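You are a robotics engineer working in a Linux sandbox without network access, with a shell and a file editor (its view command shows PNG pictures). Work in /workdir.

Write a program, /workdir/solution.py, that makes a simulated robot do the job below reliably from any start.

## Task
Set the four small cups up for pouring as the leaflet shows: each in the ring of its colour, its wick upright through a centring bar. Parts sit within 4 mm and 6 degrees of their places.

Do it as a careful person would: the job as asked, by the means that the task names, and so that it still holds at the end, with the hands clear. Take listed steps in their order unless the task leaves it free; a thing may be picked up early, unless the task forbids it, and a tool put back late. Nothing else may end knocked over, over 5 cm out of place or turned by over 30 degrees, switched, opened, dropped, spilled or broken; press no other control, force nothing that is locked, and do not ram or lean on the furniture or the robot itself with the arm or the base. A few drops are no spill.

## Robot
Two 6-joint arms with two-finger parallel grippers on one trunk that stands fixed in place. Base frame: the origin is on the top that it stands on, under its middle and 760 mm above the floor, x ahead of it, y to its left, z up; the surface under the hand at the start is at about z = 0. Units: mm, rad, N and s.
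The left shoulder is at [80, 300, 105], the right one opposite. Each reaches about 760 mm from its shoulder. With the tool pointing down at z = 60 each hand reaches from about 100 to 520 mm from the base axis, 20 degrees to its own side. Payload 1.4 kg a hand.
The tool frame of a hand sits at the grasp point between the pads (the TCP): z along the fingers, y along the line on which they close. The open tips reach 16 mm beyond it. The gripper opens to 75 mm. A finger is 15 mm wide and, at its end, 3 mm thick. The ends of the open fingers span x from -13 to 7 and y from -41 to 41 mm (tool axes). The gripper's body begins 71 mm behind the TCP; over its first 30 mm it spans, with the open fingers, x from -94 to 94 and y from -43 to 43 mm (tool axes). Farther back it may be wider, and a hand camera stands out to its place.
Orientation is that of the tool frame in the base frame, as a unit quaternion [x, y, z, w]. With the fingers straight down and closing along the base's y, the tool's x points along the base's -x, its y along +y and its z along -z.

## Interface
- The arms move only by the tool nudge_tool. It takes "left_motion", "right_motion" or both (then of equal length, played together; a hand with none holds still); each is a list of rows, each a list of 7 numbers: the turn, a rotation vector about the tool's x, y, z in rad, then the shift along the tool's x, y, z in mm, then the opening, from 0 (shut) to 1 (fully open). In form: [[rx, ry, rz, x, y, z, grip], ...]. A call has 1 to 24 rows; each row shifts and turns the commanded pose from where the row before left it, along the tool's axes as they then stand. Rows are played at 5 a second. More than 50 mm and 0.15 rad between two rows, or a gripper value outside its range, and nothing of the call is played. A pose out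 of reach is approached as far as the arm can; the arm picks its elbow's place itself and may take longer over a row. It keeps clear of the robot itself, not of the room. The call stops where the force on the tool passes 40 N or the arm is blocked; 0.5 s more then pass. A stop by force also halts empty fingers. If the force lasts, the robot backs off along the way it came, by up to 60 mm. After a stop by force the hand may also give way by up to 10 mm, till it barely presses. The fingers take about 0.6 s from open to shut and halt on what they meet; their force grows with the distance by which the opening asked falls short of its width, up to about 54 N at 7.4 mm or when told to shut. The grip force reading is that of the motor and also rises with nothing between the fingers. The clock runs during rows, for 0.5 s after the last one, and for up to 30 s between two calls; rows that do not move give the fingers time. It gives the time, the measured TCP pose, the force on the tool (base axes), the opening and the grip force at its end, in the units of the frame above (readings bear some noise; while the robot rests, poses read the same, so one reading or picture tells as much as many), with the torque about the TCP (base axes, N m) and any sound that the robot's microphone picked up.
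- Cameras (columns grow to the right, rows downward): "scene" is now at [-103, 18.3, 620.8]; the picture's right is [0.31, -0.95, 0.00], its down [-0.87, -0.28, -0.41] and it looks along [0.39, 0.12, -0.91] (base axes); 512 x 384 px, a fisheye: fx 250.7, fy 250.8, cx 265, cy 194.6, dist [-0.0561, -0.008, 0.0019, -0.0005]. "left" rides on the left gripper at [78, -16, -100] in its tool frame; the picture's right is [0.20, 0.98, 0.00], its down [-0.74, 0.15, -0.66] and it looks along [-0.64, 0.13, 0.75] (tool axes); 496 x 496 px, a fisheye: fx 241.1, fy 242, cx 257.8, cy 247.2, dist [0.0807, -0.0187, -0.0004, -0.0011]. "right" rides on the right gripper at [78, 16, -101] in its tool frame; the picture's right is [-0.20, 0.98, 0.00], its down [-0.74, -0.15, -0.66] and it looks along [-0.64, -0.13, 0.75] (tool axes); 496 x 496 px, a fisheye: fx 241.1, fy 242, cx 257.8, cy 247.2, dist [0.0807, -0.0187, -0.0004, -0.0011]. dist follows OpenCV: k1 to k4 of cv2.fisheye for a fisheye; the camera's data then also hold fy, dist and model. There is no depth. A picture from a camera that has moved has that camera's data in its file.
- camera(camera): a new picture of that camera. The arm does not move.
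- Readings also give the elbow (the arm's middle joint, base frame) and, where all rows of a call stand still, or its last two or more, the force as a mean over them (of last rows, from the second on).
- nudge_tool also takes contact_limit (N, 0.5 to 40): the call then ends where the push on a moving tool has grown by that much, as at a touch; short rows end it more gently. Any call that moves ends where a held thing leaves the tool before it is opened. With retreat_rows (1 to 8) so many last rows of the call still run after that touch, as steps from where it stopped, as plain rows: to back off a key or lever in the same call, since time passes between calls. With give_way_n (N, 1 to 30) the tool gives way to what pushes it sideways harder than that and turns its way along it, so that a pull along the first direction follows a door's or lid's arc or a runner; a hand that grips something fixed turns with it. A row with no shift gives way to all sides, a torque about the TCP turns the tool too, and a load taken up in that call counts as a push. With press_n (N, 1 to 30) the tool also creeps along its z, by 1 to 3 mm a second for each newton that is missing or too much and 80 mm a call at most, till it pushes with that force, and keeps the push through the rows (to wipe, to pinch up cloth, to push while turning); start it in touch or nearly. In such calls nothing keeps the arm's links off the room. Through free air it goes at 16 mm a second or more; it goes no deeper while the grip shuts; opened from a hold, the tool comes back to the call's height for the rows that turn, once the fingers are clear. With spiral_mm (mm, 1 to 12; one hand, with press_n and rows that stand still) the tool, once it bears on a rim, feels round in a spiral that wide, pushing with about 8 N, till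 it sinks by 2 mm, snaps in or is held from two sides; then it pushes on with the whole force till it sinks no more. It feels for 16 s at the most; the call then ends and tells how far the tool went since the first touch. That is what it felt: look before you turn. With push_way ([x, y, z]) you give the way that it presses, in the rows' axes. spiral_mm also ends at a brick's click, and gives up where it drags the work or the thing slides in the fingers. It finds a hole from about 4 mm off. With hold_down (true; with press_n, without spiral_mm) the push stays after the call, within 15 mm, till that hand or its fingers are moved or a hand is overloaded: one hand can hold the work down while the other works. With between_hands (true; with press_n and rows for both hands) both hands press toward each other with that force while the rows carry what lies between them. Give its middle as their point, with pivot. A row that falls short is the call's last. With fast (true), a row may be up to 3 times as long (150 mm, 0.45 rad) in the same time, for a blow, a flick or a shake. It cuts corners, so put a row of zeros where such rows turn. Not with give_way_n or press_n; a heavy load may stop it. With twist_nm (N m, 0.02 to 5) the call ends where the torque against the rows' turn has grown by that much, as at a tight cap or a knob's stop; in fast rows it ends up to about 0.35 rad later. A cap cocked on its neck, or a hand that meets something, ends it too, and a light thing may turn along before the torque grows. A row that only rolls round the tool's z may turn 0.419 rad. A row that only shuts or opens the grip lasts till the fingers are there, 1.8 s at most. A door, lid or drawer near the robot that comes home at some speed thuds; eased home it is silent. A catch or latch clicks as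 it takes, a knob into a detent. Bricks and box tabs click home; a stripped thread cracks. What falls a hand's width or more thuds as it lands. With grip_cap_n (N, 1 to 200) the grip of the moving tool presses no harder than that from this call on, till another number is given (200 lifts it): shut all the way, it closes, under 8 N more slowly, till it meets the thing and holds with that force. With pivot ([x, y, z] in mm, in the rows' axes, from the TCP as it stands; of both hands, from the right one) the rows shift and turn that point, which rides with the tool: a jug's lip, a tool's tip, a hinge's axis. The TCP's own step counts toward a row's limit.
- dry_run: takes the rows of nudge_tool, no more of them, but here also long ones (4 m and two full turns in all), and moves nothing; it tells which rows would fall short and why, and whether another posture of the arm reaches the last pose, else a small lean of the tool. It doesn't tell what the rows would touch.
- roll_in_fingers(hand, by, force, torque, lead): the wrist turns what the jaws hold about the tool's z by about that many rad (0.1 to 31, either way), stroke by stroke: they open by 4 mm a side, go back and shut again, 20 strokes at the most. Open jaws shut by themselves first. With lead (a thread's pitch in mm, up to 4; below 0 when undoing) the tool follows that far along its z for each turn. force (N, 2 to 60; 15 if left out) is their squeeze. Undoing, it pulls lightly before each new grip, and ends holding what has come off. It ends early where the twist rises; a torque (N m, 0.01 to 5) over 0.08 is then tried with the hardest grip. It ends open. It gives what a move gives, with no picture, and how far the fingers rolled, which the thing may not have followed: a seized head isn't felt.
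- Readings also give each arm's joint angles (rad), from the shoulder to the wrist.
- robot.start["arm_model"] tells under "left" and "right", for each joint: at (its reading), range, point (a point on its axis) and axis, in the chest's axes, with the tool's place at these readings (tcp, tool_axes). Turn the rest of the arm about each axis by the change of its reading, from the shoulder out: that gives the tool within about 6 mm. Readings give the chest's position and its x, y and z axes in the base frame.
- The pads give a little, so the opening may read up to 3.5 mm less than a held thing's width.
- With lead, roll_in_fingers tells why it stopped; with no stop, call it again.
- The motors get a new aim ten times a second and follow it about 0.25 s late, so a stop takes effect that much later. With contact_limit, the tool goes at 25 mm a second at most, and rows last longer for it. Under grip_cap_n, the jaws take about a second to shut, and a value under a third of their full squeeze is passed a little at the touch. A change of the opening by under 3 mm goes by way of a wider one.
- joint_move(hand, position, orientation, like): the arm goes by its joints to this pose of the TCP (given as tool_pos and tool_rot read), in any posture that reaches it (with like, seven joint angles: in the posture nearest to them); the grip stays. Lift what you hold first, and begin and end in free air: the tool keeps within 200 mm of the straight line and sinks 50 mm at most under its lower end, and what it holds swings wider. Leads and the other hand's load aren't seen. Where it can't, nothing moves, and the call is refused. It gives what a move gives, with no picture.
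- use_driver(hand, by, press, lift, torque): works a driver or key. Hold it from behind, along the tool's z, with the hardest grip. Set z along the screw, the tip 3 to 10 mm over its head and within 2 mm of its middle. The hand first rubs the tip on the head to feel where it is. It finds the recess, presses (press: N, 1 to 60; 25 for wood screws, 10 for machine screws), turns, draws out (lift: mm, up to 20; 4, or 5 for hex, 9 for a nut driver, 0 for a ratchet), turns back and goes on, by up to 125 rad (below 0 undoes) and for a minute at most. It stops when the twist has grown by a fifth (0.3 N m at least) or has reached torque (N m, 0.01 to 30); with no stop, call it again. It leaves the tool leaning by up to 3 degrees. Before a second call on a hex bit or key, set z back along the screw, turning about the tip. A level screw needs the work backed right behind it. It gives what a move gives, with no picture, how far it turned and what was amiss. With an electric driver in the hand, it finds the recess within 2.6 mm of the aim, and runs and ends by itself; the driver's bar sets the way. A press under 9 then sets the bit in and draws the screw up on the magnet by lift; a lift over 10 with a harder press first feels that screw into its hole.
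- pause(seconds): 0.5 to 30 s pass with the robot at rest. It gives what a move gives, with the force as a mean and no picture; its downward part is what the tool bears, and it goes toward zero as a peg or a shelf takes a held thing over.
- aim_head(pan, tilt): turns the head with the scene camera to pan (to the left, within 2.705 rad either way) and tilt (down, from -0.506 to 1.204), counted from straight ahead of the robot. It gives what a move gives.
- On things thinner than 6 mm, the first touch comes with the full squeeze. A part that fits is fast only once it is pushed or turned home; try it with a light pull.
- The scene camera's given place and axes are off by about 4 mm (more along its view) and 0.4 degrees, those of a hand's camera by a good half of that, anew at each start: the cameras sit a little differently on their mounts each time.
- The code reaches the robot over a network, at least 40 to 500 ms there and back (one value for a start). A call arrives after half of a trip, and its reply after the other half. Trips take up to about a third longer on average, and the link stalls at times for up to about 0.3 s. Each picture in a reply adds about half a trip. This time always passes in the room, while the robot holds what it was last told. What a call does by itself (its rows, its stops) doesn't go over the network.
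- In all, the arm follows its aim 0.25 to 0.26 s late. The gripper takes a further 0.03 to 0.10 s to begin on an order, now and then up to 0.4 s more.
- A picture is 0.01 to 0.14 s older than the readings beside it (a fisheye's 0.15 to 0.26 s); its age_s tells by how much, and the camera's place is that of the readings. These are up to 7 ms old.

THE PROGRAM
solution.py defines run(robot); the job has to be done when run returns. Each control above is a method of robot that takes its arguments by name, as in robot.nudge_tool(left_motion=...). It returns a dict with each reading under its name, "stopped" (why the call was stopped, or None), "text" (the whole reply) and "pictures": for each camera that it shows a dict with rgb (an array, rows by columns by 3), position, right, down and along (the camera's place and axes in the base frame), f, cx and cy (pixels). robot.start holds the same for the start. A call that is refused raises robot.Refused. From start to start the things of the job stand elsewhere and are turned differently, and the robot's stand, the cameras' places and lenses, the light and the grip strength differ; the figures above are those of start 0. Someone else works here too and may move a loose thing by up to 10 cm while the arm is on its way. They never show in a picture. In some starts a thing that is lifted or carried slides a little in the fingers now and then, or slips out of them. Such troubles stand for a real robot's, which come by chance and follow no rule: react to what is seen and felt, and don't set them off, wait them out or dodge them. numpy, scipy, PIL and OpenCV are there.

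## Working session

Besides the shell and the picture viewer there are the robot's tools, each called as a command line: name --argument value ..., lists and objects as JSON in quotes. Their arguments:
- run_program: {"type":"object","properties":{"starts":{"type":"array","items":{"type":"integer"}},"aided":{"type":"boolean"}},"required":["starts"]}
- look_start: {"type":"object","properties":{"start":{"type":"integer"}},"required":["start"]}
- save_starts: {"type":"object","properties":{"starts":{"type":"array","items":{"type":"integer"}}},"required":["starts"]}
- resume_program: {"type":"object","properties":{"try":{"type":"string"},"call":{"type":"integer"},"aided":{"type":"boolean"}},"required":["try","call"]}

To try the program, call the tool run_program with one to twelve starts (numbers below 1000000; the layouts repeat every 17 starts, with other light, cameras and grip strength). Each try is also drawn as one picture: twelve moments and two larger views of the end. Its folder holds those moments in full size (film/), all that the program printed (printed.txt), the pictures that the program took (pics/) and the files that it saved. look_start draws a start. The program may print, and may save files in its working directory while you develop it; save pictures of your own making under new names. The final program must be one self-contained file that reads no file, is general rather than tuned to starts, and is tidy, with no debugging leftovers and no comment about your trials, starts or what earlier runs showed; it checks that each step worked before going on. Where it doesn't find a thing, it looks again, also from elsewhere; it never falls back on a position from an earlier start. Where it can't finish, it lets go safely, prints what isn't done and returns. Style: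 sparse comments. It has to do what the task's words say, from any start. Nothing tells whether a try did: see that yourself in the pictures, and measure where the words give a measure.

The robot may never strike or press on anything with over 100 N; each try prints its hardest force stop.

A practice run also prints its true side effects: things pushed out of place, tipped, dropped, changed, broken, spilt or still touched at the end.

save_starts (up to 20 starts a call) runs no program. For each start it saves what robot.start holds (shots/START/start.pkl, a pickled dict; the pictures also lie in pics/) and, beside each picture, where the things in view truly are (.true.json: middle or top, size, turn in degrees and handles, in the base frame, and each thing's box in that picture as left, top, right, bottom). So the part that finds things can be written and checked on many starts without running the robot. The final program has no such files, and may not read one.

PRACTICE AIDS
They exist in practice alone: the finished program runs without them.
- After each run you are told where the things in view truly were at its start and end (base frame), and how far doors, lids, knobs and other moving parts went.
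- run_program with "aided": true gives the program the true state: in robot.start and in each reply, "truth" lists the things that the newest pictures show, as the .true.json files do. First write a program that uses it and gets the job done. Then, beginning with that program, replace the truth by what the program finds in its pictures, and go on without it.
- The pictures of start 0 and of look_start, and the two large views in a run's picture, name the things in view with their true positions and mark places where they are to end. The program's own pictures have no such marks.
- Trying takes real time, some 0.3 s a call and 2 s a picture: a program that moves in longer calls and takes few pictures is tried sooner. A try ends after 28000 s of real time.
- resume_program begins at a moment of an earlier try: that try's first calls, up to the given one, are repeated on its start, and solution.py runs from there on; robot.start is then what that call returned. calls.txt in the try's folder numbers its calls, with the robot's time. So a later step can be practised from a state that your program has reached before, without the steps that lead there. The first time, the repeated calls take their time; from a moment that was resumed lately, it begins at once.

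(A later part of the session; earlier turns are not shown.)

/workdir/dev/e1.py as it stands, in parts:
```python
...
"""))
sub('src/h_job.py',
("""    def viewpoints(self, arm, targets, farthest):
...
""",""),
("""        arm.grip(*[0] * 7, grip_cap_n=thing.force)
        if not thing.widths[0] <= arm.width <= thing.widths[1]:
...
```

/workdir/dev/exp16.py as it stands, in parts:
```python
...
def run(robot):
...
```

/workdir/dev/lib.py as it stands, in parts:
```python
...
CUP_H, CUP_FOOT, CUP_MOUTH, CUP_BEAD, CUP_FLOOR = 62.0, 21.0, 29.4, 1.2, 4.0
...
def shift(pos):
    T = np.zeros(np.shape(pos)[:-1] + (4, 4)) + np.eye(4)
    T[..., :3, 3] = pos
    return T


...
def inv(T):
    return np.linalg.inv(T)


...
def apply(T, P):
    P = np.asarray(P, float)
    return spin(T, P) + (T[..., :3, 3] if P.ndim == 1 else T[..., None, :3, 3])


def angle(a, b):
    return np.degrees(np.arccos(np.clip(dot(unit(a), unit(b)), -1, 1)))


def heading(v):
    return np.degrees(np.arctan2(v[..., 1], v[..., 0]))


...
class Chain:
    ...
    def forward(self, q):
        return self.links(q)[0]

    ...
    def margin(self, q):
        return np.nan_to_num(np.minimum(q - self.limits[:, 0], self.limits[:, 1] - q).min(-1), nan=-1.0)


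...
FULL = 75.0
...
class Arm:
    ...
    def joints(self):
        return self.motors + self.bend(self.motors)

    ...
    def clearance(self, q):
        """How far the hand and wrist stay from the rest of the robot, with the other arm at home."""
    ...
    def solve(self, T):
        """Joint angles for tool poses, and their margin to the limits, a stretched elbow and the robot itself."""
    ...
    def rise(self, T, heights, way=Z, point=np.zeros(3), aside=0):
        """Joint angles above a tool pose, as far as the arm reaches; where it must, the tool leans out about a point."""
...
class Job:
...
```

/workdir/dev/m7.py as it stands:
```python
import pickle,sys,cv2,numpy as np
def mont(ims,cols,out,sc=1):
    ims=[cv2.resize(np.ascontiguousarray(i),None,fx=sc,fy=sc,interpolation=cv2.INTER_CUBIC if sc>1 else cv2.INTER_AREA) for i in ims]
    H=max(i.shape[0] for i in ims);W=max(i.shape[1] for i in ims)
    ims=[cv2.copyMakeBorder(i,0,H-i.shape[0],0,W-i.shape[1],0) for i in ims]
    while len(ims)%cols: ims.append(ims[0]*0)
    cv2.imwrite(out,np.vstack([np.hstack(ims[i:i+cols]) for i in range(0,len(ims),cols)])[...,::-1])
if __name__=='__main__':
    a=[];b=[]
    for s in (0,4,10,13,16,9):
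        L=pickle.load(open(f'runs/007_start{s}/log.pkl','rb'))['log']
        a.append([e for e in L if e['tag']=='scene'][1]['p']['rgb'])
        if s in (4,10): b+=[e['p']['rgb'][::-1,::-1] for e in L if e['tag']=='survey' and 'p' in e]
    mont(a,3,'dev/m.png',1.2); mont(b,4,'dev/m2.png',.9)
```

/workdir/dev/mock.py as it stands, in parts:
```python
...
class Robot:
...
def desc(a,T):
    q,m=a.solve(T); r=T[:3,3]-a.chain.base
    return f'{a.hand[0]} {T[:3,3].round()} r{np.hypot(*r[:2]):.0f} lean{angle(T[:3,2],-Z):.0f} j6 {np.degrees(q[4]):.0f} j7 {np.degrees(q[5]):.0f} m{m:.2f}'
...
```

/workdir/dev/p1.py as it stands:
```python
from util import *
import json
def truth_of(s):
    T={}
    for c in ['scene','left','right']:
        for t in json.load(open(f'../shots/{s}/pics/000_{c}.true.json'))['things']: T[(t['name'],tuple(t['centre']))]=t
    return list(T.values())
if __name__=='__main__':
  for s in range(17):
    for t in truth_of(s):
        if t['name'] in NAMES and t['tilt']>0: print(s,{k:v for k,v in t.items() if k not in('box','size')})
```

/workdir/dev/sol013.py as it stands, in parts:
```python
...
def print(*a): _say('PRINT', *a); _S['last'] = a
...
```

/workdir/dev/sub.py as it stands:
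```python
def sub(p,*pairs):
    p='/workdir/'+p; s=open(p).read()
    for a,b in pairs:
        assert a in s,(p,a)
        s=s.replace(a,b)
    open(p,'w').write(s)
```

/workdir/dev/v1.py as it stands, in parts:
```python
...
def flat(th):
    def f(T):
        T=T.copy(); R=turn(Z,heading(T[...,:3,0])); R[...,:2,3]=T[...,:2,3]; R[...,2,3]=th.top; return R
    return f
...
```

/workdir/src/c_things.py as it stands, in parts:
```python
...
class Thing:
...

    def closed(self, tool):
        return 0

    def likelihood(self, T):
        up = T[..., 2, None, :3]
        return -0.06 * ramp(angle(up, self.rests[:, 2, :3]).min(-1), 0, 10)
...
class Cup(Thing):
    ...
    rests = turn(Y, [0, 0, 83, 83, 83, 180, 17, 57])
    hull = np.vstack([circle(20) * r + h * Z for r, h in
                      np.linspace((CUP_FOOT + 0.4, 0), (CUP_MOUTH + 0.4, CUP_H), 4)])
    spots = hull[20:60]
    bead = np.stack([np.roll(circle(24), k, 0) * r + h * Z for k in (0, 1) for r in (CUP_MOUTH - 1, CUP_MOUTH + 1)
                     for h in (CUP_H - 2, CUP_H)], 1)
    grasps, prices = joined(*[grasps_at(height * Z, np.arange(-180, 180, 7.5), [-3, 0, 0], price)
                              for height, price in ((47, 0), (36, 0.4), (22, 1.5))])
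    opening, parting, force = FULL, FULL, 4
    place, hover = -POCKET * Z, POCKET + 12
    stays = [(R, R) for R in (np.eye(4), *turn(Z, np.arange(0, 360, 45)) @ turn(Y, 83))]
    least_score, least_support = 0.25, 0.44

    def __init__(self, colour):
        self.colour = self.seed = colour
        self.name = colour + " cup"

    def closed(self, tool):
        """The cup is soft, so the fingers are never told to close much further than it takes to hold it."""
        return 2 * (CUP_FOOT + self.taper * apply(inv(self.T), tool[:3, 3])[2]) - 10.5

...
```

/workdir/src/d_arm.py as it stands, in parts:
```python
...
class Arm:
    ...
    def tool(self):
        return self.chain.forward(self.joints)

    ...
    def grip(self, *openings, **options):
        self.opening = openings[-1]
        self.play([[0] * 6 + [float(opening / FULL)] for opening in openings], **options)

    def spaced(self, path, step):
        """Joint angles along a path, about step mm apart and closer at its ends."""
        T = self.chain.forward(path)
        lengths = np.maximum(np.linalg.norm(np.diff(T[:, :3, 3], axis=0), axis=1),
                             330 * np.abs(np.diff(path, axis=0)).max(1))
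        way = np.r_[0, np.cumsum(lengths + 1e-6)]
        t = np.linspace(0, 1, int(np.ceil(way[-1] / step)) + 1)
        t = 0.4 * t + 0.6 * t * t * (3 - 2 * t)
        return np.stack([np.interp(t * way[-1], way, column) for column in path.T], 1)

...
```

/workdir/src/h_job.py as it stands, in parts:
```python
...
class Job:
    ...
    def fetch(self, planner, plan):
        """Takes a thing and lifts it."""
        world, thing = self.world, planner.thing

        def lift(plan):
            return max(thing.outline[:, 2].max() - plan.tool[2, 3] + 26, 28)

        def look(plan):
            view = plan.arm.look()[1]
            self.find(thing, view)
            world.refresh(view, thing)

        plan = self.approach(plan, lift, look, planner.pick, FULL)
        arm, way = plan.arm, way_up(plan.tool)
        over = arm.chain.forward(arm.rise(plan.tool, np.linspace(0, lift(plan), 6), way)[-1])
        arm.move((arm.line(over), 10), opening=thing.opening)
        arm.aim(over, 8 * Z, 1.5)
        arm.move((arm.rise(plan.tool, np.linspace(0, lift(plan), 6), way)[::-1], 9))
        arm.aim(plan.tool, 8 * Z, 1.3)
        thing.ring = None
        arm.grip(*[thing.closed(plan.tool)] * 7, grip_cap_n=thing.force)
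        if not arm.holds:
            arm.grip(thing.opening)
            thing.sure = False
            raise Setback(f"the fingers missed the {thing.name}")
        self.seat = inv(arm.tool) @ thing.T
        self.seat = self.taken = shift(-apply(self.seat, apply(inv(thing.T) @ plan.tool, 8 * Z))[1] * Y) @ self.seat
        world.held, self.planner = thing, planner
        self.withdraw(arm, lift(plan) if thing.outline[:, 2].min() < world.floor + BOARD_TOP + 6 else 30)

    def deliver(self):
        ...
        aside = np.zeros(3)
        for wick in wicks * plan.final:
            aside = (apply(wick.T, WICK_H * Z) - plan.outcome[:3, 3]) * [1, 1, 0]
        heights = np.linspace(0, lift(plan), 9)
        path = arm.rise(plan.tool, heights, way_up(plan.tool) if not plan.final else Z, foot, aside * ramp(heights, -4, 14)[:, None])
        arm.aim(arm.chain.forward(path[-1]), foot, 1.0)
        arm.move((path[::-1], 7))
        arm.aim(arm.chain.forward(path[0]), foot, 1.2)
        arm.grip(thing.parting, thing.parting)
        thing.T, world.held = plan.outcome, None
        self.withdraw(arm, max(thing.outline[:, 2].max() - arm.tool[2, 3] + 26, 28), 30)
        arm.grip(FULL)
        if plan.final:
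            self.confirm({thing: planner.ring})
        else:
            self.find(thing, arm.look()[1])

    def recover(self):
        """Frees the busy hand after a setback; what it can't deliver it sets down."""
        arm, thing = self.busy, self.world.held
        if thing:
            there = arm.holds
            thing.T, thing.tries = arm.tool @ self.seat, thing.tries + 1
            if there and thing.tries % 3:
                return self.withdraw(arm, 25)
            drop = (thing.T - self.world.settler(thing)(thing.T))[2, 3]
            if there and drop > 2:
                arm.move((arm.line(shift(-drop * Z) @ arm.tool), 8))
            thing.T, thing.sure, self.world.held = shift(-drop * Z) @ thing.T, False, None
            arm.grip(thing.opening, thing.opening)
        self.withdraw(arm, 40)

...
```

```bash
cd /workdir && cat src/a_geom.py src/b_view.py; cat dev/ev.py dev/rl.py
```

```text
"""Sets four casting cups up for pouring: cups into their rings, then wicks, then centring bars."""
from collections import namedtuple
from contextlib import suppress
from copy import copy

import cv2
import numpy as np
from scipy.ndimage import gaussian_filter1d
from scipy.optimize import least_squares
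from scipy.spatial.transform import Rotation

HANDS = ("left", "right")
SIDE = {"left": 1, "right": -1}
JOINTS = [0, 1, 3, 4, 5, 6]
X, Y, Z = np.eye(3)

# Sizes in mm. The jig's frame lies on its top, with x from the orange ring to the blue one.
RINGS = {"orange": (-1, 1), "blue": (1, 1), "green": (-1, -1), "pink": (1, -1)}
RING_STEP, RING_R, JIG_HALF, JIG_TOP, POCKET, POCKET_R = 47.0, 35.8, 95.0, 28.0, 18.0, 24.6
RIM_R, RIM_Z = 25.0, 1.1
BOARD_HALF, BOARD_TOP = np.array([100.0, 130.0]), 9.0
CUP_H, CUP_FOOT, CUP_MOUTH, CUP_BEAD, CUP_FLOOR = 62.0, 21.0, 29.4, 1.2, 4.0
WICK_H, WICK_R, TAB_R = 86.0, 1.4, 10.0
BAR_L, BAR_W, BAR_H, BOSS_L, BOSS_H, HOLE_R, FUNNEL_R = 38.0, 8.0, 11.0, 24.0, 3.0, 2.5, 5.5


# ---------------------------------------------------------------- geometry

def unit(v):
    v = np.asarray(v, float)
    return v / (np.linalg.norm(v, axis=-1, keepdims=True) + 1e-12)


def dot(a, b):
    return (a * b).sum(-1)


def pose(rot=(0, 0, 0), pos=(0, 0, 0)):
    """Transforms from rotation vectors and positions; both broadcast."""
    rot, pos = np.broadcast_arrays(np.asarray(rot, float), np.asarray(pos, float))
    T = np.zeros(rot.shape[:-1] + (4, 4))
    T[..., :3, :3] = Rotation.from_rotvec(rot.reshape(-1, 3).copy()).as_matrix().reshape(rot.shape + (3,))
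    T[..., :3, 3] = pos
    T[..., 3, 3] = 1
    return T


def shift(pos):
    T = np.zeros(np.shape(pos)[:-1] + (4, 4)) + np.eye(4)
    T[..., :3, 3] = pos
    return T


def turn(axis, degrees):
    return pose(np.radians(degrees)[..., None] * np.asarray(axis, float))


def about(point, T):
    return shift(point) @ T @ shift(-np.asarray(point))


def from_axes(axes, pos):
    u, _, v = np.linalg.svd(np.array(axes, float).T)
    T = shift(pos)
    T[:3, :3] = u @ v
    return T


def inv(T):
    return np.linalg.inv(T)


def rotvec(T):
    return Rotation.from_matrix(T[..., :3, :3]).as_rotvec()


def spin(T, v):
    return np.asarray(v, float) @ np.swapaxes(T[..., :3, :3], -1, -2)


def apply(T, P):
    P = np.asarray(P, float)
    return spin(T, P) + (T[..., :3, 3] if P.ndim == 1 else T[..., None, :3, 3])


def angle(a, b):
    return np.degrees(np.arccos(np.clip(dot(unit(a), unit(b)), -1, 1)))


def heading(v):
    return np.degrees(np.arctan2(v[..., 1], v[..., 0]))


def align(a, b):
    """The least rotation that takes direction a to direction b."""
    return turn(unit(np.cross(a, b) + 1e-9 * X), angle(a, b))


def gap(P, start, end):
    """Distances of points from a line segment."""
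    run = np.subtract(end, start)
    return np.linalg.norm(P - start - np.clip(dot(P - start, run) / dot(run, run), 0, 1)[..., None] * run, axis=-1)


def circle(n):
    a = (np.arange(n) + 0.5) * 2 * np.pi / n
    return np.c_[np.cos(a), np.sin(a), np.zeros(n)]


def grid(*axes):
    return np.stack(np.meshgrid(*axes, indexing="ij"), -1).reshape(-1, len(axes)).astype(float)


def ramp(v, low, high):
    return np.clip((v - low) / (high - low), 0, 1)


def tool_pose(pos, yaw, pitch, roll=0.0):
    """Fingers down, then leaning forward by pitch with the camera behind them."""
    return shift(pos) @ turn(Z, yaw) @ turn(Y, 180 - np.asarray(pitch, float)) @ turn(Z, roll)


class Chain:
    """One arm's kinematics: a vertical joint, three level ones, then the wrist's yaw and roll."""

    def __init__(self, start, hand):
        model = start["arm_model"][hand]
        chest = from_axes(start["chest axes"], start["chest position"])
        self.limits = np.array(model["range"])[JOINTS]
        self.zero = np.array(model["at"])[JOINTS]
        self.point = apply(chest, np.array(model["point"])[JOINTS])
        self.axis = unit(spin(chest, np.array(model["axis"])[JOINTS]))
        self.tool = chest @ from_axes(model["tool_axes"], model["tcp"])
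        level = np.array([0, 0, np.pi / 2, 0, np.pi / 2, 0])
        self.tool, self.point, self.axis = self.links(level)
        self.zero = level
        self.base = self.point[0] * [1, 1, 0]
        self.wrist = np.array([self.point[4, 0], self.point[4, 1], self.point[5, 2]])

    def links(self, q):
        """The tool's pose, and a point and the axis of each joint."""
        steps = pose((np.asarray(q) - self.zero)[..., None] * self.axis)
        steps[..., :3, 3] = self.point - (steps[..., :3, :3] @ self.point[..., None])[..., 0]
        T = np.broadcast_to(np.eye(4), steps.shape[:-3] + (4, 4))
        points, axes = [], []
        for j in range(6):
            points.append(apply(T, self.point[j]))
            axes.append(spin(T, self.axis[j]))
            T = T @ steps[..., j, :, :]
        return T @ self.tool, np.stack(points, -2), np.stack(axes, -2)

    def forward(self, q):
        return self.links(q)[0]

    def inverse(self, T):
        """Joint angles for tool poses, elbow up; NaN where a pose is out of reach."""
        T = T @ inv(self.tool)
        wrist = apply(T, self.wrist) - self.base
        yaw = np.arctan2(wrist[..., 1], wrist[..., 0])
        local = pose(-yaw[..., None] * Z) @ T
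        ahead = local[..., :3, 0]
        pitch = np.arctan2(-ahead[..., 2], ahead[..., 0])
        pitch = np.where(pitch < -np.pi / 2, pitch + 2 * np.pi, pitch)
        swing = np.arcsin(np.clip(ahead[..., 1], -1, 1))
        rest = pose(-swing[..., None] * Z) @ pose(-pitch[..., None] * Y) @ local
        roll = np.arctan2(rest[..., 2, 1], rest[..., 1, 1])
        flat = [complex(p[0] - self.base[0], p[2]) for p in (*self.point[1:4], self.wrist)]
        upper, fore, hand = np.diff(flat)
        goal = np.hypot(wrist[..., 0], wrist[..., 1]) + 1j * wrist[..., 2] - flat[0] - hand * np.exp(-1j * pitch)
        cos = (abs(goal) ** 2 + abs(upper) ** 2 - abs(fore) ** 2) / (2 * abs(goal) * abs(upper))
        lift = np.angle(goal) + np.arccos(np.where(abs(cos) < 0.9999, cos, np.nan))
        lean = np.angle(upper) - lift
        bend = np.angle(fore) - np.angle(goal - abs(upper) * np.exp(1j * lift))
        sense = np.sign(self.axis[range(6), [2, 1, 1, 1, 2, 0]])
        q = np.stack([yaw, lean, bend - lean, pitch - bend, swing, roll], -1)
        return self.zero + sense * ((q + np.pi) % (2 * np.pi) - np.pi)

    def margin(self, q):
        return np.nan_to_num(np.minimum(q - self.limits[:, 0], self.limits[:, 1] - q).min(-1), nan=-1.0)
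# The hand cameras' mounts; by joint, the lead that a command needs over friction, bare and under load,
# and the share of that lead by which the drive gives.
MOUNTS = {"left": pose([-0.5991, -0.4881, 1.3039], [78.2, -16.2, -100.3]),
          "right": pose([-0.5147, -0.6330, 1.6901], [78.2, 16.2, -100.3])}
LEAD = np.array([[9, 4, 2, 24, 16, 17], [0, 25, 26, 15, 15, 0]]) / 1000
GIVE = np.array([-0.33, -0.04, -0.02, -0.05, -0.16, -0.1])
FULL = 75.0

# What the robot keeps apart: balls on the left hand (tool frame, with radii), and rods for the mast and its foot.
BALLS = np.array([[5, 42, 10, 4], [-13, 33, -24, 27], [-78, 49, -64, 20], [3, 64, -61, 6], [-84, 22, -91, 22]])
BALLS = np.vstack([BALLS, BALLS * [1, -1, 1, 1], [[-44, 0, -110, 36], [-42, 0, -174, 36], [83, -20, -116, 17]]])
MAST = [((36, 0, 0), (-195, 0, 600), 22), ((0, 0, 0), (0, 0, 23), 54)]


def box(low, high, step):
    """Points on the faces of a box."""
    P = grid(*[np.linspace(a, b, int(np.ceil((b - a) / step)) + 1) for a, b in zip(low, high)])
    return P[((P == low) | (P == high)).any(1)]


def hand_parts(hand, width):
    """Convex parts of a hand in its tool frame: two fingers, body, wrist and camera."""
    levels = np.array([16, 11, 6, 0, -7, -14, -22, -30, -38, -46, -54, -62.0])
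    backs = np.interp(-levels, [-16, -6, 36, 62], [-3, -13, -47, -92])
    thick = np.interp(-levels, [-16, 14, 55], [3, 7, 24])
    finger = np.vstack([box((b, width / 2, z), (7, width / 2 + t, z), 9) for z, b, t in zip(levels, backs, thick)])
    wrist = np.vstack([circle(16) * 36 + [-44, 0, z] for z in range(-110, -230, -16)])
    camera = box((64, -31, -128), (96, -1, -94), 11) * [1, SIDE[hand], 1]
    return [finger, finger * [1, -1, 1], box((-94, -45, -101), (10, 45, -68), 14), wrist, camera]


# ---------------------------------------------------------------- pictures

class View:
    """A fisheye picture, its camera's pose, its colour maps and the pixels that nothing known hides."""

    def __init__(self, picture, T):
        self.T = T
        self.holes = []
        self.focal = np.array([picture["f"], picture["fy"]])
        self.middle = np.array([picture["cx"], picture["cy"]])
        self.lens = np.r_[picture["dist"][::-1], 1]
        self.rgb = cv2.GaussianBlur(picture["rgb"].astype(np.float32), (0, 0), 0.5)
        light = self.rgb.mean(-1)
        self.open = cv2.erode(np.float32(cv2.blur(light, (9, 9)) > 6), np.ones((15, 15)))
        red, green, blue = cv2.split(self.rgb / (3 * light[..., None] + 30))
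        a, b = red - green, green - blue
        around = cv2.medianBlur(np.uint8(light), 9).astype(np.float32)
        self.maps = {
            "green": ramp(b - a, 0.12, 0.22) * ramp(-a, 0, 0.04) * ramp(a + b, 0, 0.04),
            "orange": ramp(b, 0.125, 0.19) * ramp(a, -0.02, 0.02),
            "pink": ramp(a - b, 0.035, 0.08) * ramp(-b, -0.01, 0.015) * ramp(a, 0, 0.03) * ramp(-a, -0.26, -0.21),
            "blue": ramp(-a, 0.075, 0.13) * ramp(-b, 0, 0.03) * ramp(b - a, 0.01, 0.04),
            "pale": ramp(-np.hypot(a, b), -0.07, -0.035),
            "slate": ramp(-a - b, -0.04, 0.03),
            "wood": 16 * b,
            "wood spots": 16 * (b - cv2.blur(b, (25, 25))) * (a > 0) * (b > 0.06),
            "thin": 6 * np.abs(light - around) / (around + 20),
            "shade": -2 * np.log(light + 15),
        }

    @property
    def eye(self):
        return self.T[:3, 3]

    def project(self, P):
        c = (P - self.eye) @ self.T[:3, :3]
        r = np.hypot(c[..., 0], c[..., 1]) + 1e-9
        t = np.arctan2(r, c[..., 2])
        t *= np.polyval(self.lens, np.minimum(t * t, 2))
        return self.middle + self.focal * c[..., :2] * (t / r)[..., None]

    def rays(self, uv):
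        d = (uv - self.middle) / self.focal
        r = t = np.linalg.norm(d, axis=-1, keepdims=True) + 1e-9
        for _ in range(8):
            t = r / np.polyval(self.lens, t * t)
        return spin(self.T, np.concatenate([d * np.sin(t) / r, np.cos(t)], -1))

    def on_level(self, uv, z):
        rays = self.rays(uv)
        return self.eye + rays * ((z - self.eye[2]) / np.minimum(rays[..., 2], -0.02))[..., None]

    def sample(self, image, uv):
        image = self.maps[image] if isinstance(image, str) else image
        n = uv.size // 2
        table = np.resize(np.float32(uv), (n // 1024 + 1, 1024, 2))
        values = cv2.remap(image, table, None, cv2.INTER_LINEAR)
        return values.reshape((-1,) + image.shape[2:])[:n].reshape(uv.shape[:-1] + image.shape[2:])

    def probe(self, image, P):
        """An image's values at points in the room, and whether the points are in sight."""
        uv = self.project(P)
        return self.sample(image, uv), self.sample(self.open, uv) * ~self.buried(P)

    def buried(self, P):
        """Whether points lie so deep in a round hole that its rim hides them."""
        hidden = np.zeros(P.shape[:-1], bool)
        for middle, radius in self.holes:
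            depth = middle[2] - P[..., 2:]
            crossing = P + (self.eye - P) * depth / (self.eye[2] - P[..., 2:])
            hidden |= ((depth[..., 0] > 0) & (np.linalg.norm((P - middle)[..., :2], axis=-1) < radius + 0.5)
                       & (np.linalg.norm(crossing - middle, axis=-1) > radius - 1.5))
        return hidden

    def seen_from(self, T):
        view = copy(self)
        view.T = T
        return view

    def narrowed(self, share):
        """This view as if the room were widened along y, so that what is pressed to that share looks whole."""
        T = self.T.copy()
        T[1] *= [share, share, share, 1 / share]
        return self.seen_from(T)

    def without(self, parts, margin=2):
        """This view with the outlines of convex parts blanked."""
        view = copy(self)
        view.open = self.open.copy()
        for P in parts:
            P = P[(P - self.eye) @ self.T[:3, 2] > 5]
            if len(P) > 2:
                outline = cv2.convexHull(np.int32(np.round(self.project(P))))
                cv2.fillConvexPoly(view.open, outline, 0)
                cv2.polylines(view.open, [outline], True, 0, 2 * margin)
        return view


def ridge(middle, left, right):
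    """How far a colour stands out from both of its neighbours, as a share of their brightness."""
    return np.sqrt(np.maximum(dot(middle - left, middle - right), 0)) / ((left + right).mean(-1) / 2 + 25)


def find_edges(view, P, along, out, cue, reach):
    """For points on a model's edges: the picture's matching edge point, the normal and a weight."""
    uv = view.project(P)
    tangent = unit(view.project(P + 0.1 * along) - uv)
    normal = tangent[:, ::-1] * [1, -1]
    normal *= np.where(dot(view.project(P + 0.1 * out) - uv, normal) < 0, -1, 1)[:, None]
    steps = np.arange(-reach - 5, reach + 5.1, 0.5)
    line = uv[:, None] + steps[:, None] * normal[:, None]
    rgb = sum(view.sample(view.rgb, line + k * tangent[:, None]) for k in (-1, 0, 1)) / 3
    if cue == "ridge":
        half = np.clip(WICK_R * view.focal[0] / np.linalg.norm(P - view.eye, axis=1).mean(), 0.5, 3)
        rgb = gaussian_filter1d(rgb, half, axis=1)
        gap = int(2 * half + 3.5)
        response = strength = ridge(rgb, np.roll(rgb, gap, 1), np.roll(rgb, -gap, 1))
    else:
        response = np.linalg.norm(gaussian_filter1d(rgb, 1.3, axis=1, order=1), axis=-1)
        strength = 5 * response / (rgb.mean((1, 2))[:, None] + 25)
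    strength = strength / (strength + 0.08)
    if cue in view.maps:
        value = view.sample(cue, line)
        strength = strength * ramp(np.roll(value, 4, 1) - np.roll(value, -4, 1), 0.03, 0.35)
    before, after = np.roll(response, 1, 1), np.roll(response, -1, 1)
    clear = view.sample(view.open, line) > 0.9
    strength = strength * (response >= before) * (response > after) * (np.abs(steps) <= reach) * clear
    pick = np.arange(len(P)), np.argmax(strength * np.exp(-(steps / reach) ** 2), 1)
    fine = 0.25 * (before - after)[pick] / np.minimum((before + after - 2 * response)[pick], -1e-6)
    seen = clear[:, len(steps) // 2]
    return uv + normal * (steps[pick[1]] + np.clip(fine, -0.3, 0.3))[:, None], normal, strength[pick] * seen, seen


Fit = namedtuple("Fit", "T support seen information")


def fit_edges(sights, T, slack, pivot=None, reaches=(6, 4, 3, 2, 2)):
    """Fits a pose to edges in pictures.

    sights lists (thing, its pose in the fitted frame, view); slack is T's spread in mm and in degrees about pivot.
    """
    pivot = apply(T, sights[0][0].middle) if pivot is None else pivot
    scale = np.r_[slack[:3], np.radians(slack[3:])]

    def moved(x):
        return about(pivot, pose((x * scale)[..., 3:], (x * scale)[..., :3])) @ T

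    x = np.zeros(6)
    for reach in reaches:
        matches = []
        for thing, seat, view in sights:
            now = moved(x) @ seat
            for P, along, out, cue, weight in thing.edges(apply(inv(now), view.eye)):
                bare = ~view.buried(apply(now, P))
                if bare.any():
                    along, out = (spin(now, np.broadcast_to(v, P.shape)[bare]) for v in (along, out))
                    uv, normal, *rates = find_edges(view, apply(now, P[bare]), along, out, cue, reach)
                    weights = weight * np.linalg.norm(np.cross(along, unit(apply(now, P[bare]) - view.eye)), axis=1)
                    matches.append((view, apply(seat, P[bare]), uv, normal, weights * np.array([*rates, bare[bare]])))
        if not matches:
            return Fit(T, 0.0, 0.0, np.zeros((6, 6)))
        strength, seen, weights = np.hstack([match[-1] for match in matches])
        for _ in range(3):
            tries = moved(x + np.vstack([np.zeros(6), 1e-3 * np.eye(6)]))
            errors = np.hstack([dot(view.project(apply(tries, P)) - uv, normal) for view, P, uv, normal, _ in matches])
            J = (errors[1:] - errors[0]) / 1e-3
            trust = strength / (1 + (errors[0] / (0.5 * reach)) ** 2) ** 2 / (0.35 * reach) ** 2
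            information = (J * trust) @ J.T + np.eye(6)
            x = x - np.linalg.solve(information, (J * trust) @ errors[0] + x)
    support = (strength * np.exp(-errors[0] ** 2)).sum() / (seen.sum() + 1e-6)
    return Fit(moved(x), support, seen.sum() / weights.sum(), information / np.outer(scale, scale))


def fit_one(thing, views, T, slack, **options):
    return fit_edges([(thing, np.eye(4), view) for view in views], T, slack, **options)


def climb(thing, views, T, spread, rng, settle=lambda T: T, keep=120, rounds=9):
    """Improves the most promising of many poses by random steps; returns them best first, with scores."""
    def rate(T):
        return sum(thing.score(view, T) for view in views) / len(views) + thing.likelihood(T)

    T = T[np.argsort(-rate(T))[:keep]]
    for k in range(rounds):
        x = rng.normal(size=(len(T), 24, 6)) * (rng.random((len(T), 24, 6)) < 0.6) * spread * 0.78 ** k
        x[:, 0] = 0
        tries = settle(about(apply(T, thing.middle)[:, None], pose(np.radians(x[..., 3:]), x[..., :3])) @ T[:, None])
        scores = rate(tries.reshape(-1, 4, 4)).reshape(len(T), -1)
        T, scores = tries[np.arange(len(T)), scores.argmax(1)], scores.max(1)
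    order = np.argsort(-scores)
    return T[order], scores[order]


def propose(thing, view, near, radius, rng, settle, count):
    """Resting poses that put some point of a thing on pixels that look like it."""
    weight = np.clip(view.maps[thing.seed] - 0.25, 0, 0.5) * view.open
    uv = np.argwhere(weight > 0)[:, ::-1]
    close = np.linalg.norm(view.on_level(uv, thing.middle[2])[:, :2] - near[:2], axis=1) < radius + 60
    if not close.any():
        return np.zeros((0, 4, 4))
    chance = np.float64(weight[weight > 0][close])
    uv = rng.choice(uv[close], count, p=chance / chance.sum())
    T = turn(Z, rng.uniform(0, 360, count)) @ rng.choice(thing.rests, count)
    spots = rng.choice(thing.spots, count)[:, None]
    for _ in range(3):
        P = apply(T, spots)[:, 0]
        T[:, :3, 3] += view.on_level(uv, P[:, 2]) - P
        T = settle(T)
    return T[np.linalg.norm(apply(T, thing.middle)[:, :2] - near[:2], axis=1) < radius]
"""ev.py run [from to]: one line of events per run"""
import sys,re,glob
for d in sorted(glob.glob('/workdir/runs/'+sys.argv[1]),key=lambda s:int(s.split('start')[-1])):
    a,b=map(int,sys.argv[2:4]) if len(sys.argv)>2 else (0,9999); o=[]
    for l in open(d+'/trace.txt'):
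        m=re.match(r'\[ *(\d+) +\d+\] *(.*)',l)
        if not m or not a<=int(m[1])<=b: continue
        n,t=m[1],m[2]
        if t.startswith('FETCH'):
            x=re.match(r'FETCH (.*?) -> (\w+) (\w)\w+ c([\d.]+)',t); o.append(f"{n}:{x[1].replace(' cup','').replace('wick','w').replace('bar','b')[:3]}>{x[2][:1]}{x[3].upper()}"+(f'({x[4]})' if float(x[4])>2.5 else ''))
        elif t.startswith('=> ring'): o.append('ok' if 'None' not in t else '--')
        elif t.startswith('PRINT'): o.append('{'+re.sub('the | cup|stopped in row \\d+ \\(\\w+ hand\\): |; the comm.*','',t[6:])[:38].replace('is not where it was','LOST')+'}')
        elif t.startswith('!! TEXT'): o.append('<'+t[8:50]+'>')
    r=[]
    for x in o:
        if r and r[-1][0]==x: r[-1][1]+=1
        else: r.append([x,1])
    print(d.split('/')[-1][4:],' '.join(x+(f'x{k}' if k>1 else '') for x,k in r))
from util import *
import os
class Run:
    def __init__(s,name):
        s.dir=glob.glob(f'/workdir/runs/{name}')[0]; s.L=pickle.load(open(s.dir+'/log.pkl','rb'))
        s.calls=s.L['calls']; s.looks={l['n']:l for l in s.L['looks']}; s.start=s.L['start']
        s.files=dict(zip([i+1 for i,c in enumerate(s.calls) if c[0]=='camera'],sorted(glob.glob(s.dir+'/pics/*.png'))[3:]))
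    def pic(s,n):
        name,k,r=s.calls[n-1]; c=k['camera']; p=dict(r['pictures'][c])
        p['rgb']=cv2.imread(s.files[n])[...,::-1].copy(); return p
    def views(s,n):
        l=s.looks[n]
        if l['hand']=='scene':
            v=View(s.pic(n),l['T']); R=type('R',(),dict(start=s.start))
            return v,v.without([P for h,q in zip(HANDS,l['joints']) for P in Arm(R,h).outline(q)])
        v=View(s.pic(n),l['tool']@l['mount'])
        return v,v.without([apply(l['tool'],P) for P in hand_parts(l['hand'],l['width'])[:4]],3)
    def world(s,n):
        l=s.looks[n] if n else s.L['end']; W=World([Chain(s.start,h).base for h in HANDS]); W.jig.T=l['jig']
        for T in l['boards']: b=Board(); b.T=T; W.boards.append(b)
        for t,x in zip(W.loose,l['loose']): t.T,t.sure,t.ring=x[:3]
        W.held=None if l['held'] is None else W.loose[l['held']]
        W.clutter=np.float32(s.L['clutter'])*15; W.depth=CELL*cv2.distanceTransform(np.uint8(W.clutter>0),cv2.DIST_L2,3)
        return W
    def img(s,n):
        im=s.pic(n)['rgb']; return label(np.ascontiguousarray(im[::-1,::-1] if im.shape[0]==496 else im),str(n),20)
if __name__=='__main__':
    r=Run(sys.argv[1]); ns=list(map(int,sys.argv[2:])); mont([r.img(n) for n in ns],min(len(ns),3),'/workdir/dev/m.png',1 if len(ns)<7 else .8)
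```

```bash
cd /workdir && cat dev/sub.py dev/mock.py build.sh
```

```text
def sub(p,*pairs):
    p='/workdir/'+p; s=open(p).read()
    for a,b in pairs:
        assert a in s,(p,a)
        s=s.replace(a,b)
    open(p,'w').write(s)
from util import *
from p1 import truth_of
import os
lib.LEAD*=1e-4; lib.GIVE*=0
class Robot:
    class Refused(Exception): pass
    def __init__(s,n):
        s.start=pickle.load(open(f'../shots/{n}/start.pkl','rb')); s.state=dict(s.start); s.K={h:Chain(s.start,h) for h in HANDS}
        s.T={h:s.K[h].forward(np.array(s.start[h+'_joint angles'])[JOINTS]) for h in HANDS}; s.t=0; s.calls=0; s.pics=0; s.w=5
    def nudge_tool(s,left_motion=None,right_motion=None,**k):
        h='left' if left_motion else 'right'; rows=left_motion or right_motion; s.calls+=1; s.t+=len(rows)*.2+.8
        assert len(rows)<=24
        for r in rows:
            assert np.linalg.norm(r[:3])<=.15 and np.linalg.norm(r[3:6])<=50 and 0<=r[6]<=1
            s.T[h]=s.T[h]@pose(r[:3],r[3:6]); q=s.K[h].inverse(s.T[h])
            if s.K[h].margin(q)<-.01: print('   LIMIT',h,q)
        s.state[h+'_joint angles']=np.insert(q,2,0); s.state[h+'_width']=max(r[6]*75,s.w); s.state['stopped']=None
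        return dict(s.state)
    def aim_head(s,**k): pass
    def camera(s,camera): s.pics+=1; return s.start
def truth_all(n):
    L=truth_of(n); f=f'../runs/007_start{n}/log.pkl'; scene=None
    if os.path.exists(f):
        D=pickle.load(open(f,'rb')); seen={(t['name'],tuple(t['centre'])) for t in L}
        for e in D['log']:
            for t in e.get('truth') or []:
                if not any(t['name']==u['name'] and np.linalg.norm(np.subtract(t['centre'],u['centre']))<8 for u in L): L.append(t)
        e=[e for e in D['log'] if e['tag']=='scene'][1]
        scene=View(e['p'],camT(e['p'])).without([P for h in HANDS for P in Arm(type('R',(),dict(start=D['start'])),h).outline(e['qs'][h])])
    return L,scene
def survey(s):
    W=s.world; L,scene=truth_all(N)
    for arm in s.arms: arm.move((arm.rise(arm.tool,np.linspace(10,90,9)),20),(arm.home,42))
    W.jig.T=true_jig(L)
    B=[t for t in L if 'board' in t['name']]
    wk=[t for t in L if 'waxed' in t['name']]
    y=wk[0]['centre'][1]
    B=[shift([*t['centre'][:2],9])@turn(Z,t['yaw']+90) for t in B]
    for c in (y+58,y+565):
        if not any(abs(T[1,3]-c)<100 for T in B): B.append(shift([310,c,9]))
    for T in B: b=Board(); b.T=T; W.boards.append(b)
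    if scene is not None:
        World.map0(W,scene)
        for cup in W.cups: W.search0(cup,scene.without([W.jig.outline]),AHEAD,700)
    cups=[t for t in L if NAMES.get(t['name']) is Cup]; rest=[]
    for t in cups:
        m=[c for c in W.cups if c.sure and np.linalg.norm(c.centre-t['centre'])<25]
        if m: m[0].T=shift(t['centre']-m[0].centre)@m[0].T
        else: rest.append(t)
    for c,t in zip([c for c in W.cups if not c.sure],rest): c.T=shift(t['centre'])@turn(Y,t['tilt'])@shift(-c.middle); c.sure=True
    for k,w in enumerate(W.wicks): w.T=shift([*wk[k]['centre'][:2],9] if k<len(wk) else [220+60*k,y,9]); w.sure=True
    for b,t in zip(W.bars,[t for t in L if 'bar' in t['name'] and 'board' not in t['name']]):
        c=[shift(t['centre'])@turn(Z,t['yaw'])@turn(a,t['tilt'])@shift(-5.5*Z) for a in ((X,) if t['tilt']>80 else (Y,-Y))]
        c=[(abs((W.settler(b)(T)-T)[2,3]),T) for T in c]; b.T=min(c,key=lambda x:x[0])[1]; b.sure=True
    for t in W.loose:
        if t.T is None: print('missing',t.name); t.T=shift([300,y+100,9]); t.sure=True
    if scene is not None: World.map0(W,scene)
    return V()
def calibrate_(s):
    for a in s.arms:
        q=s.viewpoints(a,np.tile(s.world.jig.centre,(2500,1)),400); print(' viewpoints',a.hand,len(q),np.ptp(q,axis=0))
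        for k in range(3): s.travel(a,a.chain.forward(q[k]))
World.search0=World.search; World.map0=World.map_clutter; World.map_clutter=lambda *a:0
Job.survey=survey; Job.calibrate=calibrate_; Job.feel=lambda *a:True
World.track=World.track_jig=World.refresh=lambda *a:True
def judge(s,t,ring,views):
    if len(views)>=t.sides:
        t.ring=ring
        if t.sides>1: print('      views',[(round(angle(v.eye-t.centre-31*Z,Z)),round(heading(v.eye-t.centre)),round(np.linalg.norm(v.eye-t.centre))) for v in views])
    return bool(t.ring)
World.judge=judge
class V:
    T=np.eye(4)
    def __init__(s,eye=None): s.eye=eye
    def without(s,*a): return s
    def seen_from(s,*a): return s
Arm.look=lambda s:(s.robot.camera(s.hand),V((s.tool@s.mount)[:3,3]))[1:]*2
r0=Job.recover
def recover(s): raise SystemExit
Job.recover=recover
f0,d0,a0=Job.fetch,Job.deliver,Job.approach
def desc(a,T):
    q,m=a.solve(T); r=T[:3,3]-a.chain.base
    return f'{a.hand[0]} {T[:3,3].round()} r{np.hypot(*r[:2]):.0f} lean{angle(T[:3,2],-Z):.0f} j6 {np.degrees(q[4]):.0f} j7 {np.degrees(q[5]):.0f} m{m:.2f}'
def fetch(s,planner,plan):
    t=planner.thing; s.robot.w={Cup:47,Wick:2,Bar:15}[type(t)]
    print(f' {t.name[:6]:6}->{str(planner.ring)[:2]} tilt{angle(t.T[:3,2],Z):3.0f} c{plan.cost:4.1f}',desc(plan.arm,plan.tool),end=' => '); f0(s,planner,plan)
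def approach(s,*a):
    p=a0(s,*a)
    if s.world.held: print('FINAL' if p.final else f'stay tilt{angle(p.outcome[:3,2],Z):.0f}',f'c{p.cost:.1f}',desc(p.arm,p.tool))
    return p
Job.fetch=fetch; Job.approach=approach
if __name__=='__main__':
    for N in map(int,sys.argv[1:]):
        print('==',N); r=Robot(N); t=time.time(); run(r); print(f'sim {r.t:.0f}s calls {r.calls} pics {r.pics} cpu {time.time()-t:.0f}')
#!/bin/bash
# ./build.sh [final]  -> solution.py ; always refreshes dev/lib.py
cd /workdir
python - "$1" <<'P'
import glob,sys
s="\n\n\n".join(open(f).read().strip("\n") for f in sorted(glob.glob("src/?_*.py")))+"\n"
open("dev/lib.py","w").write(s)
if sys.argv[1]=="final": open("solution.py","w").write(s)
elif sys.argv[1]=="dev": open("solution.py","w").write(s+"\n\n"+open("dev/wrap.py").read())
P
```

```bash
cd /workdir
cd dev && python - <<'E'
from sub import sub
sub('src/c_things.py',('''    def closed(self, tool):
        return 0

''',''),('''    def closed(self, tool):
        """The cup is soft, so the fingers are never told to close much further than it takes to hold it."""
        return 2 * (CUP_FOOT + self.taper * apply(inv(self.T), tool[:3, 3])[2]) - 10.5

''',''),('FULL, FULL, 4','FULL, FULL, 2.5'))
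sub('src/h_job.py',('arm.grip(*[thing.closed(plan.tool)] * 7, grip_cap_n=thing.force)','arm.grip(*[0] * 7, grip_cap_n=thing.force)'),
('arm.grip(thing.parting, thing.parting)','arm.release(thing.parting)'),('arm.grip(thing.opening, thing.opening)','arm.release(thing.opening)'))
sub('src/d_arm.py',('''    def spaced(''','''    def release(self, opening):
        """Opens by small steps at first, so that nothing springs away."""
        self.grip(*np.minimum(self.width + np.array([3.5, 7, 10.5, 15, FULL, FULL]), max(opening, self.width)))

    def spaced('''))
sub('dev/mock.py',("s.state['stopped']=None","s.state['stopped']=None; s.state['text']=''"))
E
cd .. && ./build.sh && cd dev && (timeout 900 python mock.py 13 > /tmp/m13.txt 2>&1 & timeout 900 python mock.py 7 > /tmp/m7.txt 2>&1; wait); cat /tmp/m13.txt /tmp/m7.txt
```

```text
== 13
 viewpoints left 291 [1.58 0.91 0.75 0.45 1.47 3.36]
 viewpoints right 422 [1.01 1.32 1.36 0.85 1.55 3.77]
 blue c->bl tilt  0 c 0.0 l [183. 445.  56.] r190 lean0 j6 90 j7 -4 m0.21 => FINAL c0.0 l [243.  49.  57.] r311 lean0 j6 90 j7 -2 m0.39
 pink c->pi tilt 80 c 6.0 l [505. 439.  27.] r466 lean18 j6 85 j7 -15 m0.62 => stay tilt83 c5.8 l [249. 460.  36.] r248 lean15 j6 104 j7 95 m0.37
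 pink c->pi tilt 83 c 2.3 l [248. 461.  39.] r247 lean46 j6 51 j7 53 m0.41 => FINAL c0.8 l [160.  90.  55.] r233 lean37 j6 73 j7 -24 m0.12
 orange->or tilt  0 c 0.1 l [298. 330.  56.] r240 lean7 j6 90 j7 2 m0.55 => FINAL c0.0 l [284. 133.  57.] r279 lean7 j6 90 j7 -4 m0.56
 green ->gr tilt 19 c 8.2 l [157. 290.  43.] r98 lean41 j6 86 j7 4 m0.02 => stay tilt83 c5.7 l [354. 289.  34.] r294 lean24 j6 84 j7 2 m0.76
 green ->gr tilt 83 c 2.2 l [344. 289.  35.] r284 lean38 j6 92 j7 2 m0.47 => FINAL c1.5 l [200. 170.  59.] r191 lean45 j6 51 j7 54 m0.40
 wick  ->gr tilt  0 c 0.7 l [ 220. -196.   90.] r522 lean25 j6 89 j7 -3 m0.43 => FINAL c0.5 l [200. 173.  95.] r189 lean25 j6 98 j7 18 m0.24
      views [(43, 162, 195), (61, -114, 262)]
 wick  ->pi tilt  0 c 0.3 r [ 281. -198.   90.] r243 lean10 j6 89 j7 -5 m0.47 => FINAL c0.3 r [160.  88.  95.] r401 lean10 j6 89 j7 -3 m0.32
      views [(32, -111, 207), (62, -48, 243)]
 wick  ->or tilt  0 c 0.5 r [ 339. -198.   90.] r297 lean20 j6 92 j7 5 m0.66 => FINAL c0.3 r [285. 130.  95.] r485 lean20 j6 89 j7 -2 m0.38
      views [(40, -124, 198), (63, -56, 276)]
 wick  ->bl tilt  0 c 0.3 r [ 401. -198.   90.] r356 lean10 j6 90 j7 2 m0.42 => FINAL c0.3 r [245.  47.  95.] r393 lean10 j6 90 j7 -2 m0.34
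      views [(32, -126, 207), (61, -61, 271)]
 bar   ->gr tilt  0 c 0.8 r [436. -77.  29.] r437 lean25 j6 66 j7 -69 m0.52 => FINAL c0.2 r [205. 180.  88.] r501 lean25 j6 94 j7 9 m0.51
 bar   ->or tilt  0 c 0.4 r [ 505. -145.   20.] r471 lean20 j6 77 j7 -39 m0.61 => FINAL c0.1 r [290. 139.  88.] r495 lean20 j6 89 j7 -2 m0.37
 bar   ->pi tilt  0 c 0.1 r [ 355. -239.   28.] r301 lean10 j6 93 j7 17 m0.71 => FINAL c0.1 r [165.  97.  88.] r410 lean10 j6 92 j7 11 m0.32
no way to take the bar
== 7
 viewpoints left 335 [1.06 1.1  1.54 1.03 1.6  3.8 ]
 viewpoints right 233 [1.44 0.94 0.74 0.46 1.31 3.47]
 pink c->pi tilt  0 c 0.4 r [364. 129.  55.] r526 lean22 j6 90 j7 1 m0.43 => FINAL c0.3 r [ 221. -219.   56.] r180 lean23 j6 100 j7 25 m0.19
 blue c->bl tilt 83 c 3.2 l [188. 220.  29.] r151 lean38 j6 57 j7 57 m0.11 => no free way for the left arm
```

```bash
cd /workdir/dev && cat > x13.py <<'E'
import mock
from mock import *
mock.N=int(sys.argv[1])
t0=Job.travel
def travel(s,arm,target,height=0,opening=None):
    try: return t0(s,arm,target,height,opening)
    except Setback as e:
        print('\nFAIL',e,height)
        down = arm.rise(target, np.r_[np.linspace(0, height, 6), height + np.arange(10, 240, 10)])
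        print('down',len(down)); 
        for q in down: print(desc(arm,arm.chain.forward(q)),arm.clearance(q).round(),q.round(2))
        print('now',desc(arm,arm.tool),arm.joints.round(2)); print(arm.chain.limits.T, arm.chain.base)
        raise
Job.travel=travel
def recover(s):
    W=s.world
    for b in W.bars:
        if not b.ring:
            print(b.centre,heading(b.T[:3,0]),angle(b.T[:3,2],Z))
            for arm in s.arms:
                tools=(b.T[None][:,None]@b.turns)[:,:,None]@b.grasps; flat=tools.reshape(-1,4,4)
                q,m=arm.solve(flat); m2=arm.solve(shift(30*Z)@flat)[1]
                ok=~np.isnan(q).any(1); i=np.argsort(-np.minimum(m,m2))[:6]
                for k in i: print(desc(arm,flat[k]),'hover',m2[k].round(2),'clear',arm.clearance(q[k]).round(),'lim',arm.chain.margin(q[k]).round(2),q[k].round(2))
    raise SystemExit
if mock.N==13: Job.recover=recover
run(Robot(mock.N))
E
(timeout 900 python x13.py 13 > /tmp/m13.txt 2>&1 & timeout 900 python x13.py 7 > /tmp/m7.txt 2>&1; wait); tail -14 /tmp/m13.txt; tail -40 /tmp/m7.txt; python - <<'E'
from util import *
from m7 import mont
mont([cv2.resize(cv2.imread(f'../shots/{n}/pics/000_scene.png')[...,::-1],None,fx=1.5,fy=1.5) for n in (7,13)],2,'/workdir/dev/m.png',1)
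E
```

```text
no way to take the bar
[  44.  -153.     6.5] 1.0 0.00011459665254114654
l [  20. -153.   19.] r455 lean10 j6 100 j7 -75 m-0.08 hover -0.09 clear 2.0 lim 0.27 [ 1.81  0.86  1.05  1.27  1.74 -1.31]
l [  21. -153.   20.] r455 lean5 j6 95 j7 -77 m-0.10 hover -0.09 clear -0.0 lim 0.29 [ 1.78  0.83  1.08  1.24  1.66 -1.34]
l [  20. -153.   18.] r455 lean0 j6 90 j7 -79 m-0.11 hover -0.08 clear -1.0 lim 0.32 [ 1.75  0.81  1.11  1.22  1.57 -1.37]
l [  21. -153.   19.] r455 lean5 j6 85 j7 -80 m-0.13 hover -0.08 clear -3.0 lim 0.33 [ 1.72  0.79  1.13  1.2   1.48 -1.4 ]
l [  21. -153.   19.] r455 lean10 j6 80 j7 -82 m-0.15 hover -0.08 clear -5.0 lim 0.34 [ 1.69  0.77  1.15  1.19  1.4  -1.43]
l [  22. -153.   20.] r455 lean15 j6 75 j7 -84 m-0.17 hover -0.08 clear -7.0 lim 0.35 [ 1.65  0.76  1.17  1.18  1.31 -1.47]
r [  20. -153.   19.] r152 lean10 j6 98 j7 -53 m-0.08 hover -0.09 clear 2.0 lim 0.57 [ 2.23 -0.2   2.49  0.96  1.71 -0.92]
r [  21. -153.   20.] r152 lean5 j6 94 j7 -57 m-0.10 hover -0.09 clear -0.0 lim 0.55 [ 2.16 -0.27  2.51  0.96  1.64 -1.  ]
r [  39. -171.    7.] r130 lean90 j6 121 j7 -90 m-0.11 hover -0.11 clear -55.0 lim -0.07 [-2.65  1.03  2.73  0.95  2.11 -1.57]
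r [  20. -153.   18.] r152 lean0 j6 90 j7 -61 m-0.11 hover -0.08 clear -1.0 lim 0.52 [ 2.09 -0.33  2.53  0.94  1.57 -1.07]
r [  37. -153.   19.] r149 lean45 j6 50 j7 -122 m-0.12 hover -0.12 clear -23.0 lim -0.08 [ 1.17 -0.18  2.53  1.18  0.87 -2.14]
r [  38. -153.   20.] r148 lean35 j6 120 j7 123 m-0.13 hover -0.13 clear -19.0 lim -0.09 [ 2.08 -0.21  2.48  1.19  2.1   2.15]
 viewpoints left 335 [1.06 1.1  1.54 1.03 1.6  3.8 ]
 viewpoints right 233 [1.44 0.94 0.74 0.46 1.31 3.47]
 pink c->pi tilt  0 c 0.4 r [364. 129.  55.] r526 lean22 j6 90 j7 1 m0.43 => FINAL c0.3 r [ 221. -219.   56.] r180 lean23 j6 100 j7 25 m0.19
 blue c->bl tilt 83 c 3.2 l [188. 220.  29.] r151 lean38 j6 57 j7 57 m0.11 => 
FAIL no free way for the left arm 55.16898448066311
down 5
l [188. 220.  29.] r151 lean38 j6 57 j7 57 m0.11 21.0 [-0.39 -0.13  2.65  0.96  0.99  0.99]
l [188. 220.  40.] r151 lean38 j6 57 j7 57 m0.08 18.0 [-0.39 -0.17  2.63  1.03  0.99  0.99]
l [188. 220.  51.] r151 lean38 j6 57 j7 57 m0.06 17.0 [-0.39 -0.2   2.6   1.09  0.99  0.99]
l [188. 220.  62.] r151 lean38 j6 57 j7 57 m0.07 17.0 [-0.39 -0.24  2.57  1.15  0.99  0.99]
l [188. 220.  73.] r151 lean61 j6 35 j7 17 m0.06 16.0 [-0.69 -0.1   2.72  1.09  0.62  0.3 ]
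now l [188. 220.  71.] r151 lean40 j6 55 j7 54 m0.05 [-0.42 -0.26  2.57  1.18  0.96  0.94]
[[-2.58 -1.54  0.03 -1.54  0.03 -2.06]
 [ 3.02  2.06  3.05  1.54  3.11  2.06]] [ 60.  300.1   0. ]
no free way for the left arm
```

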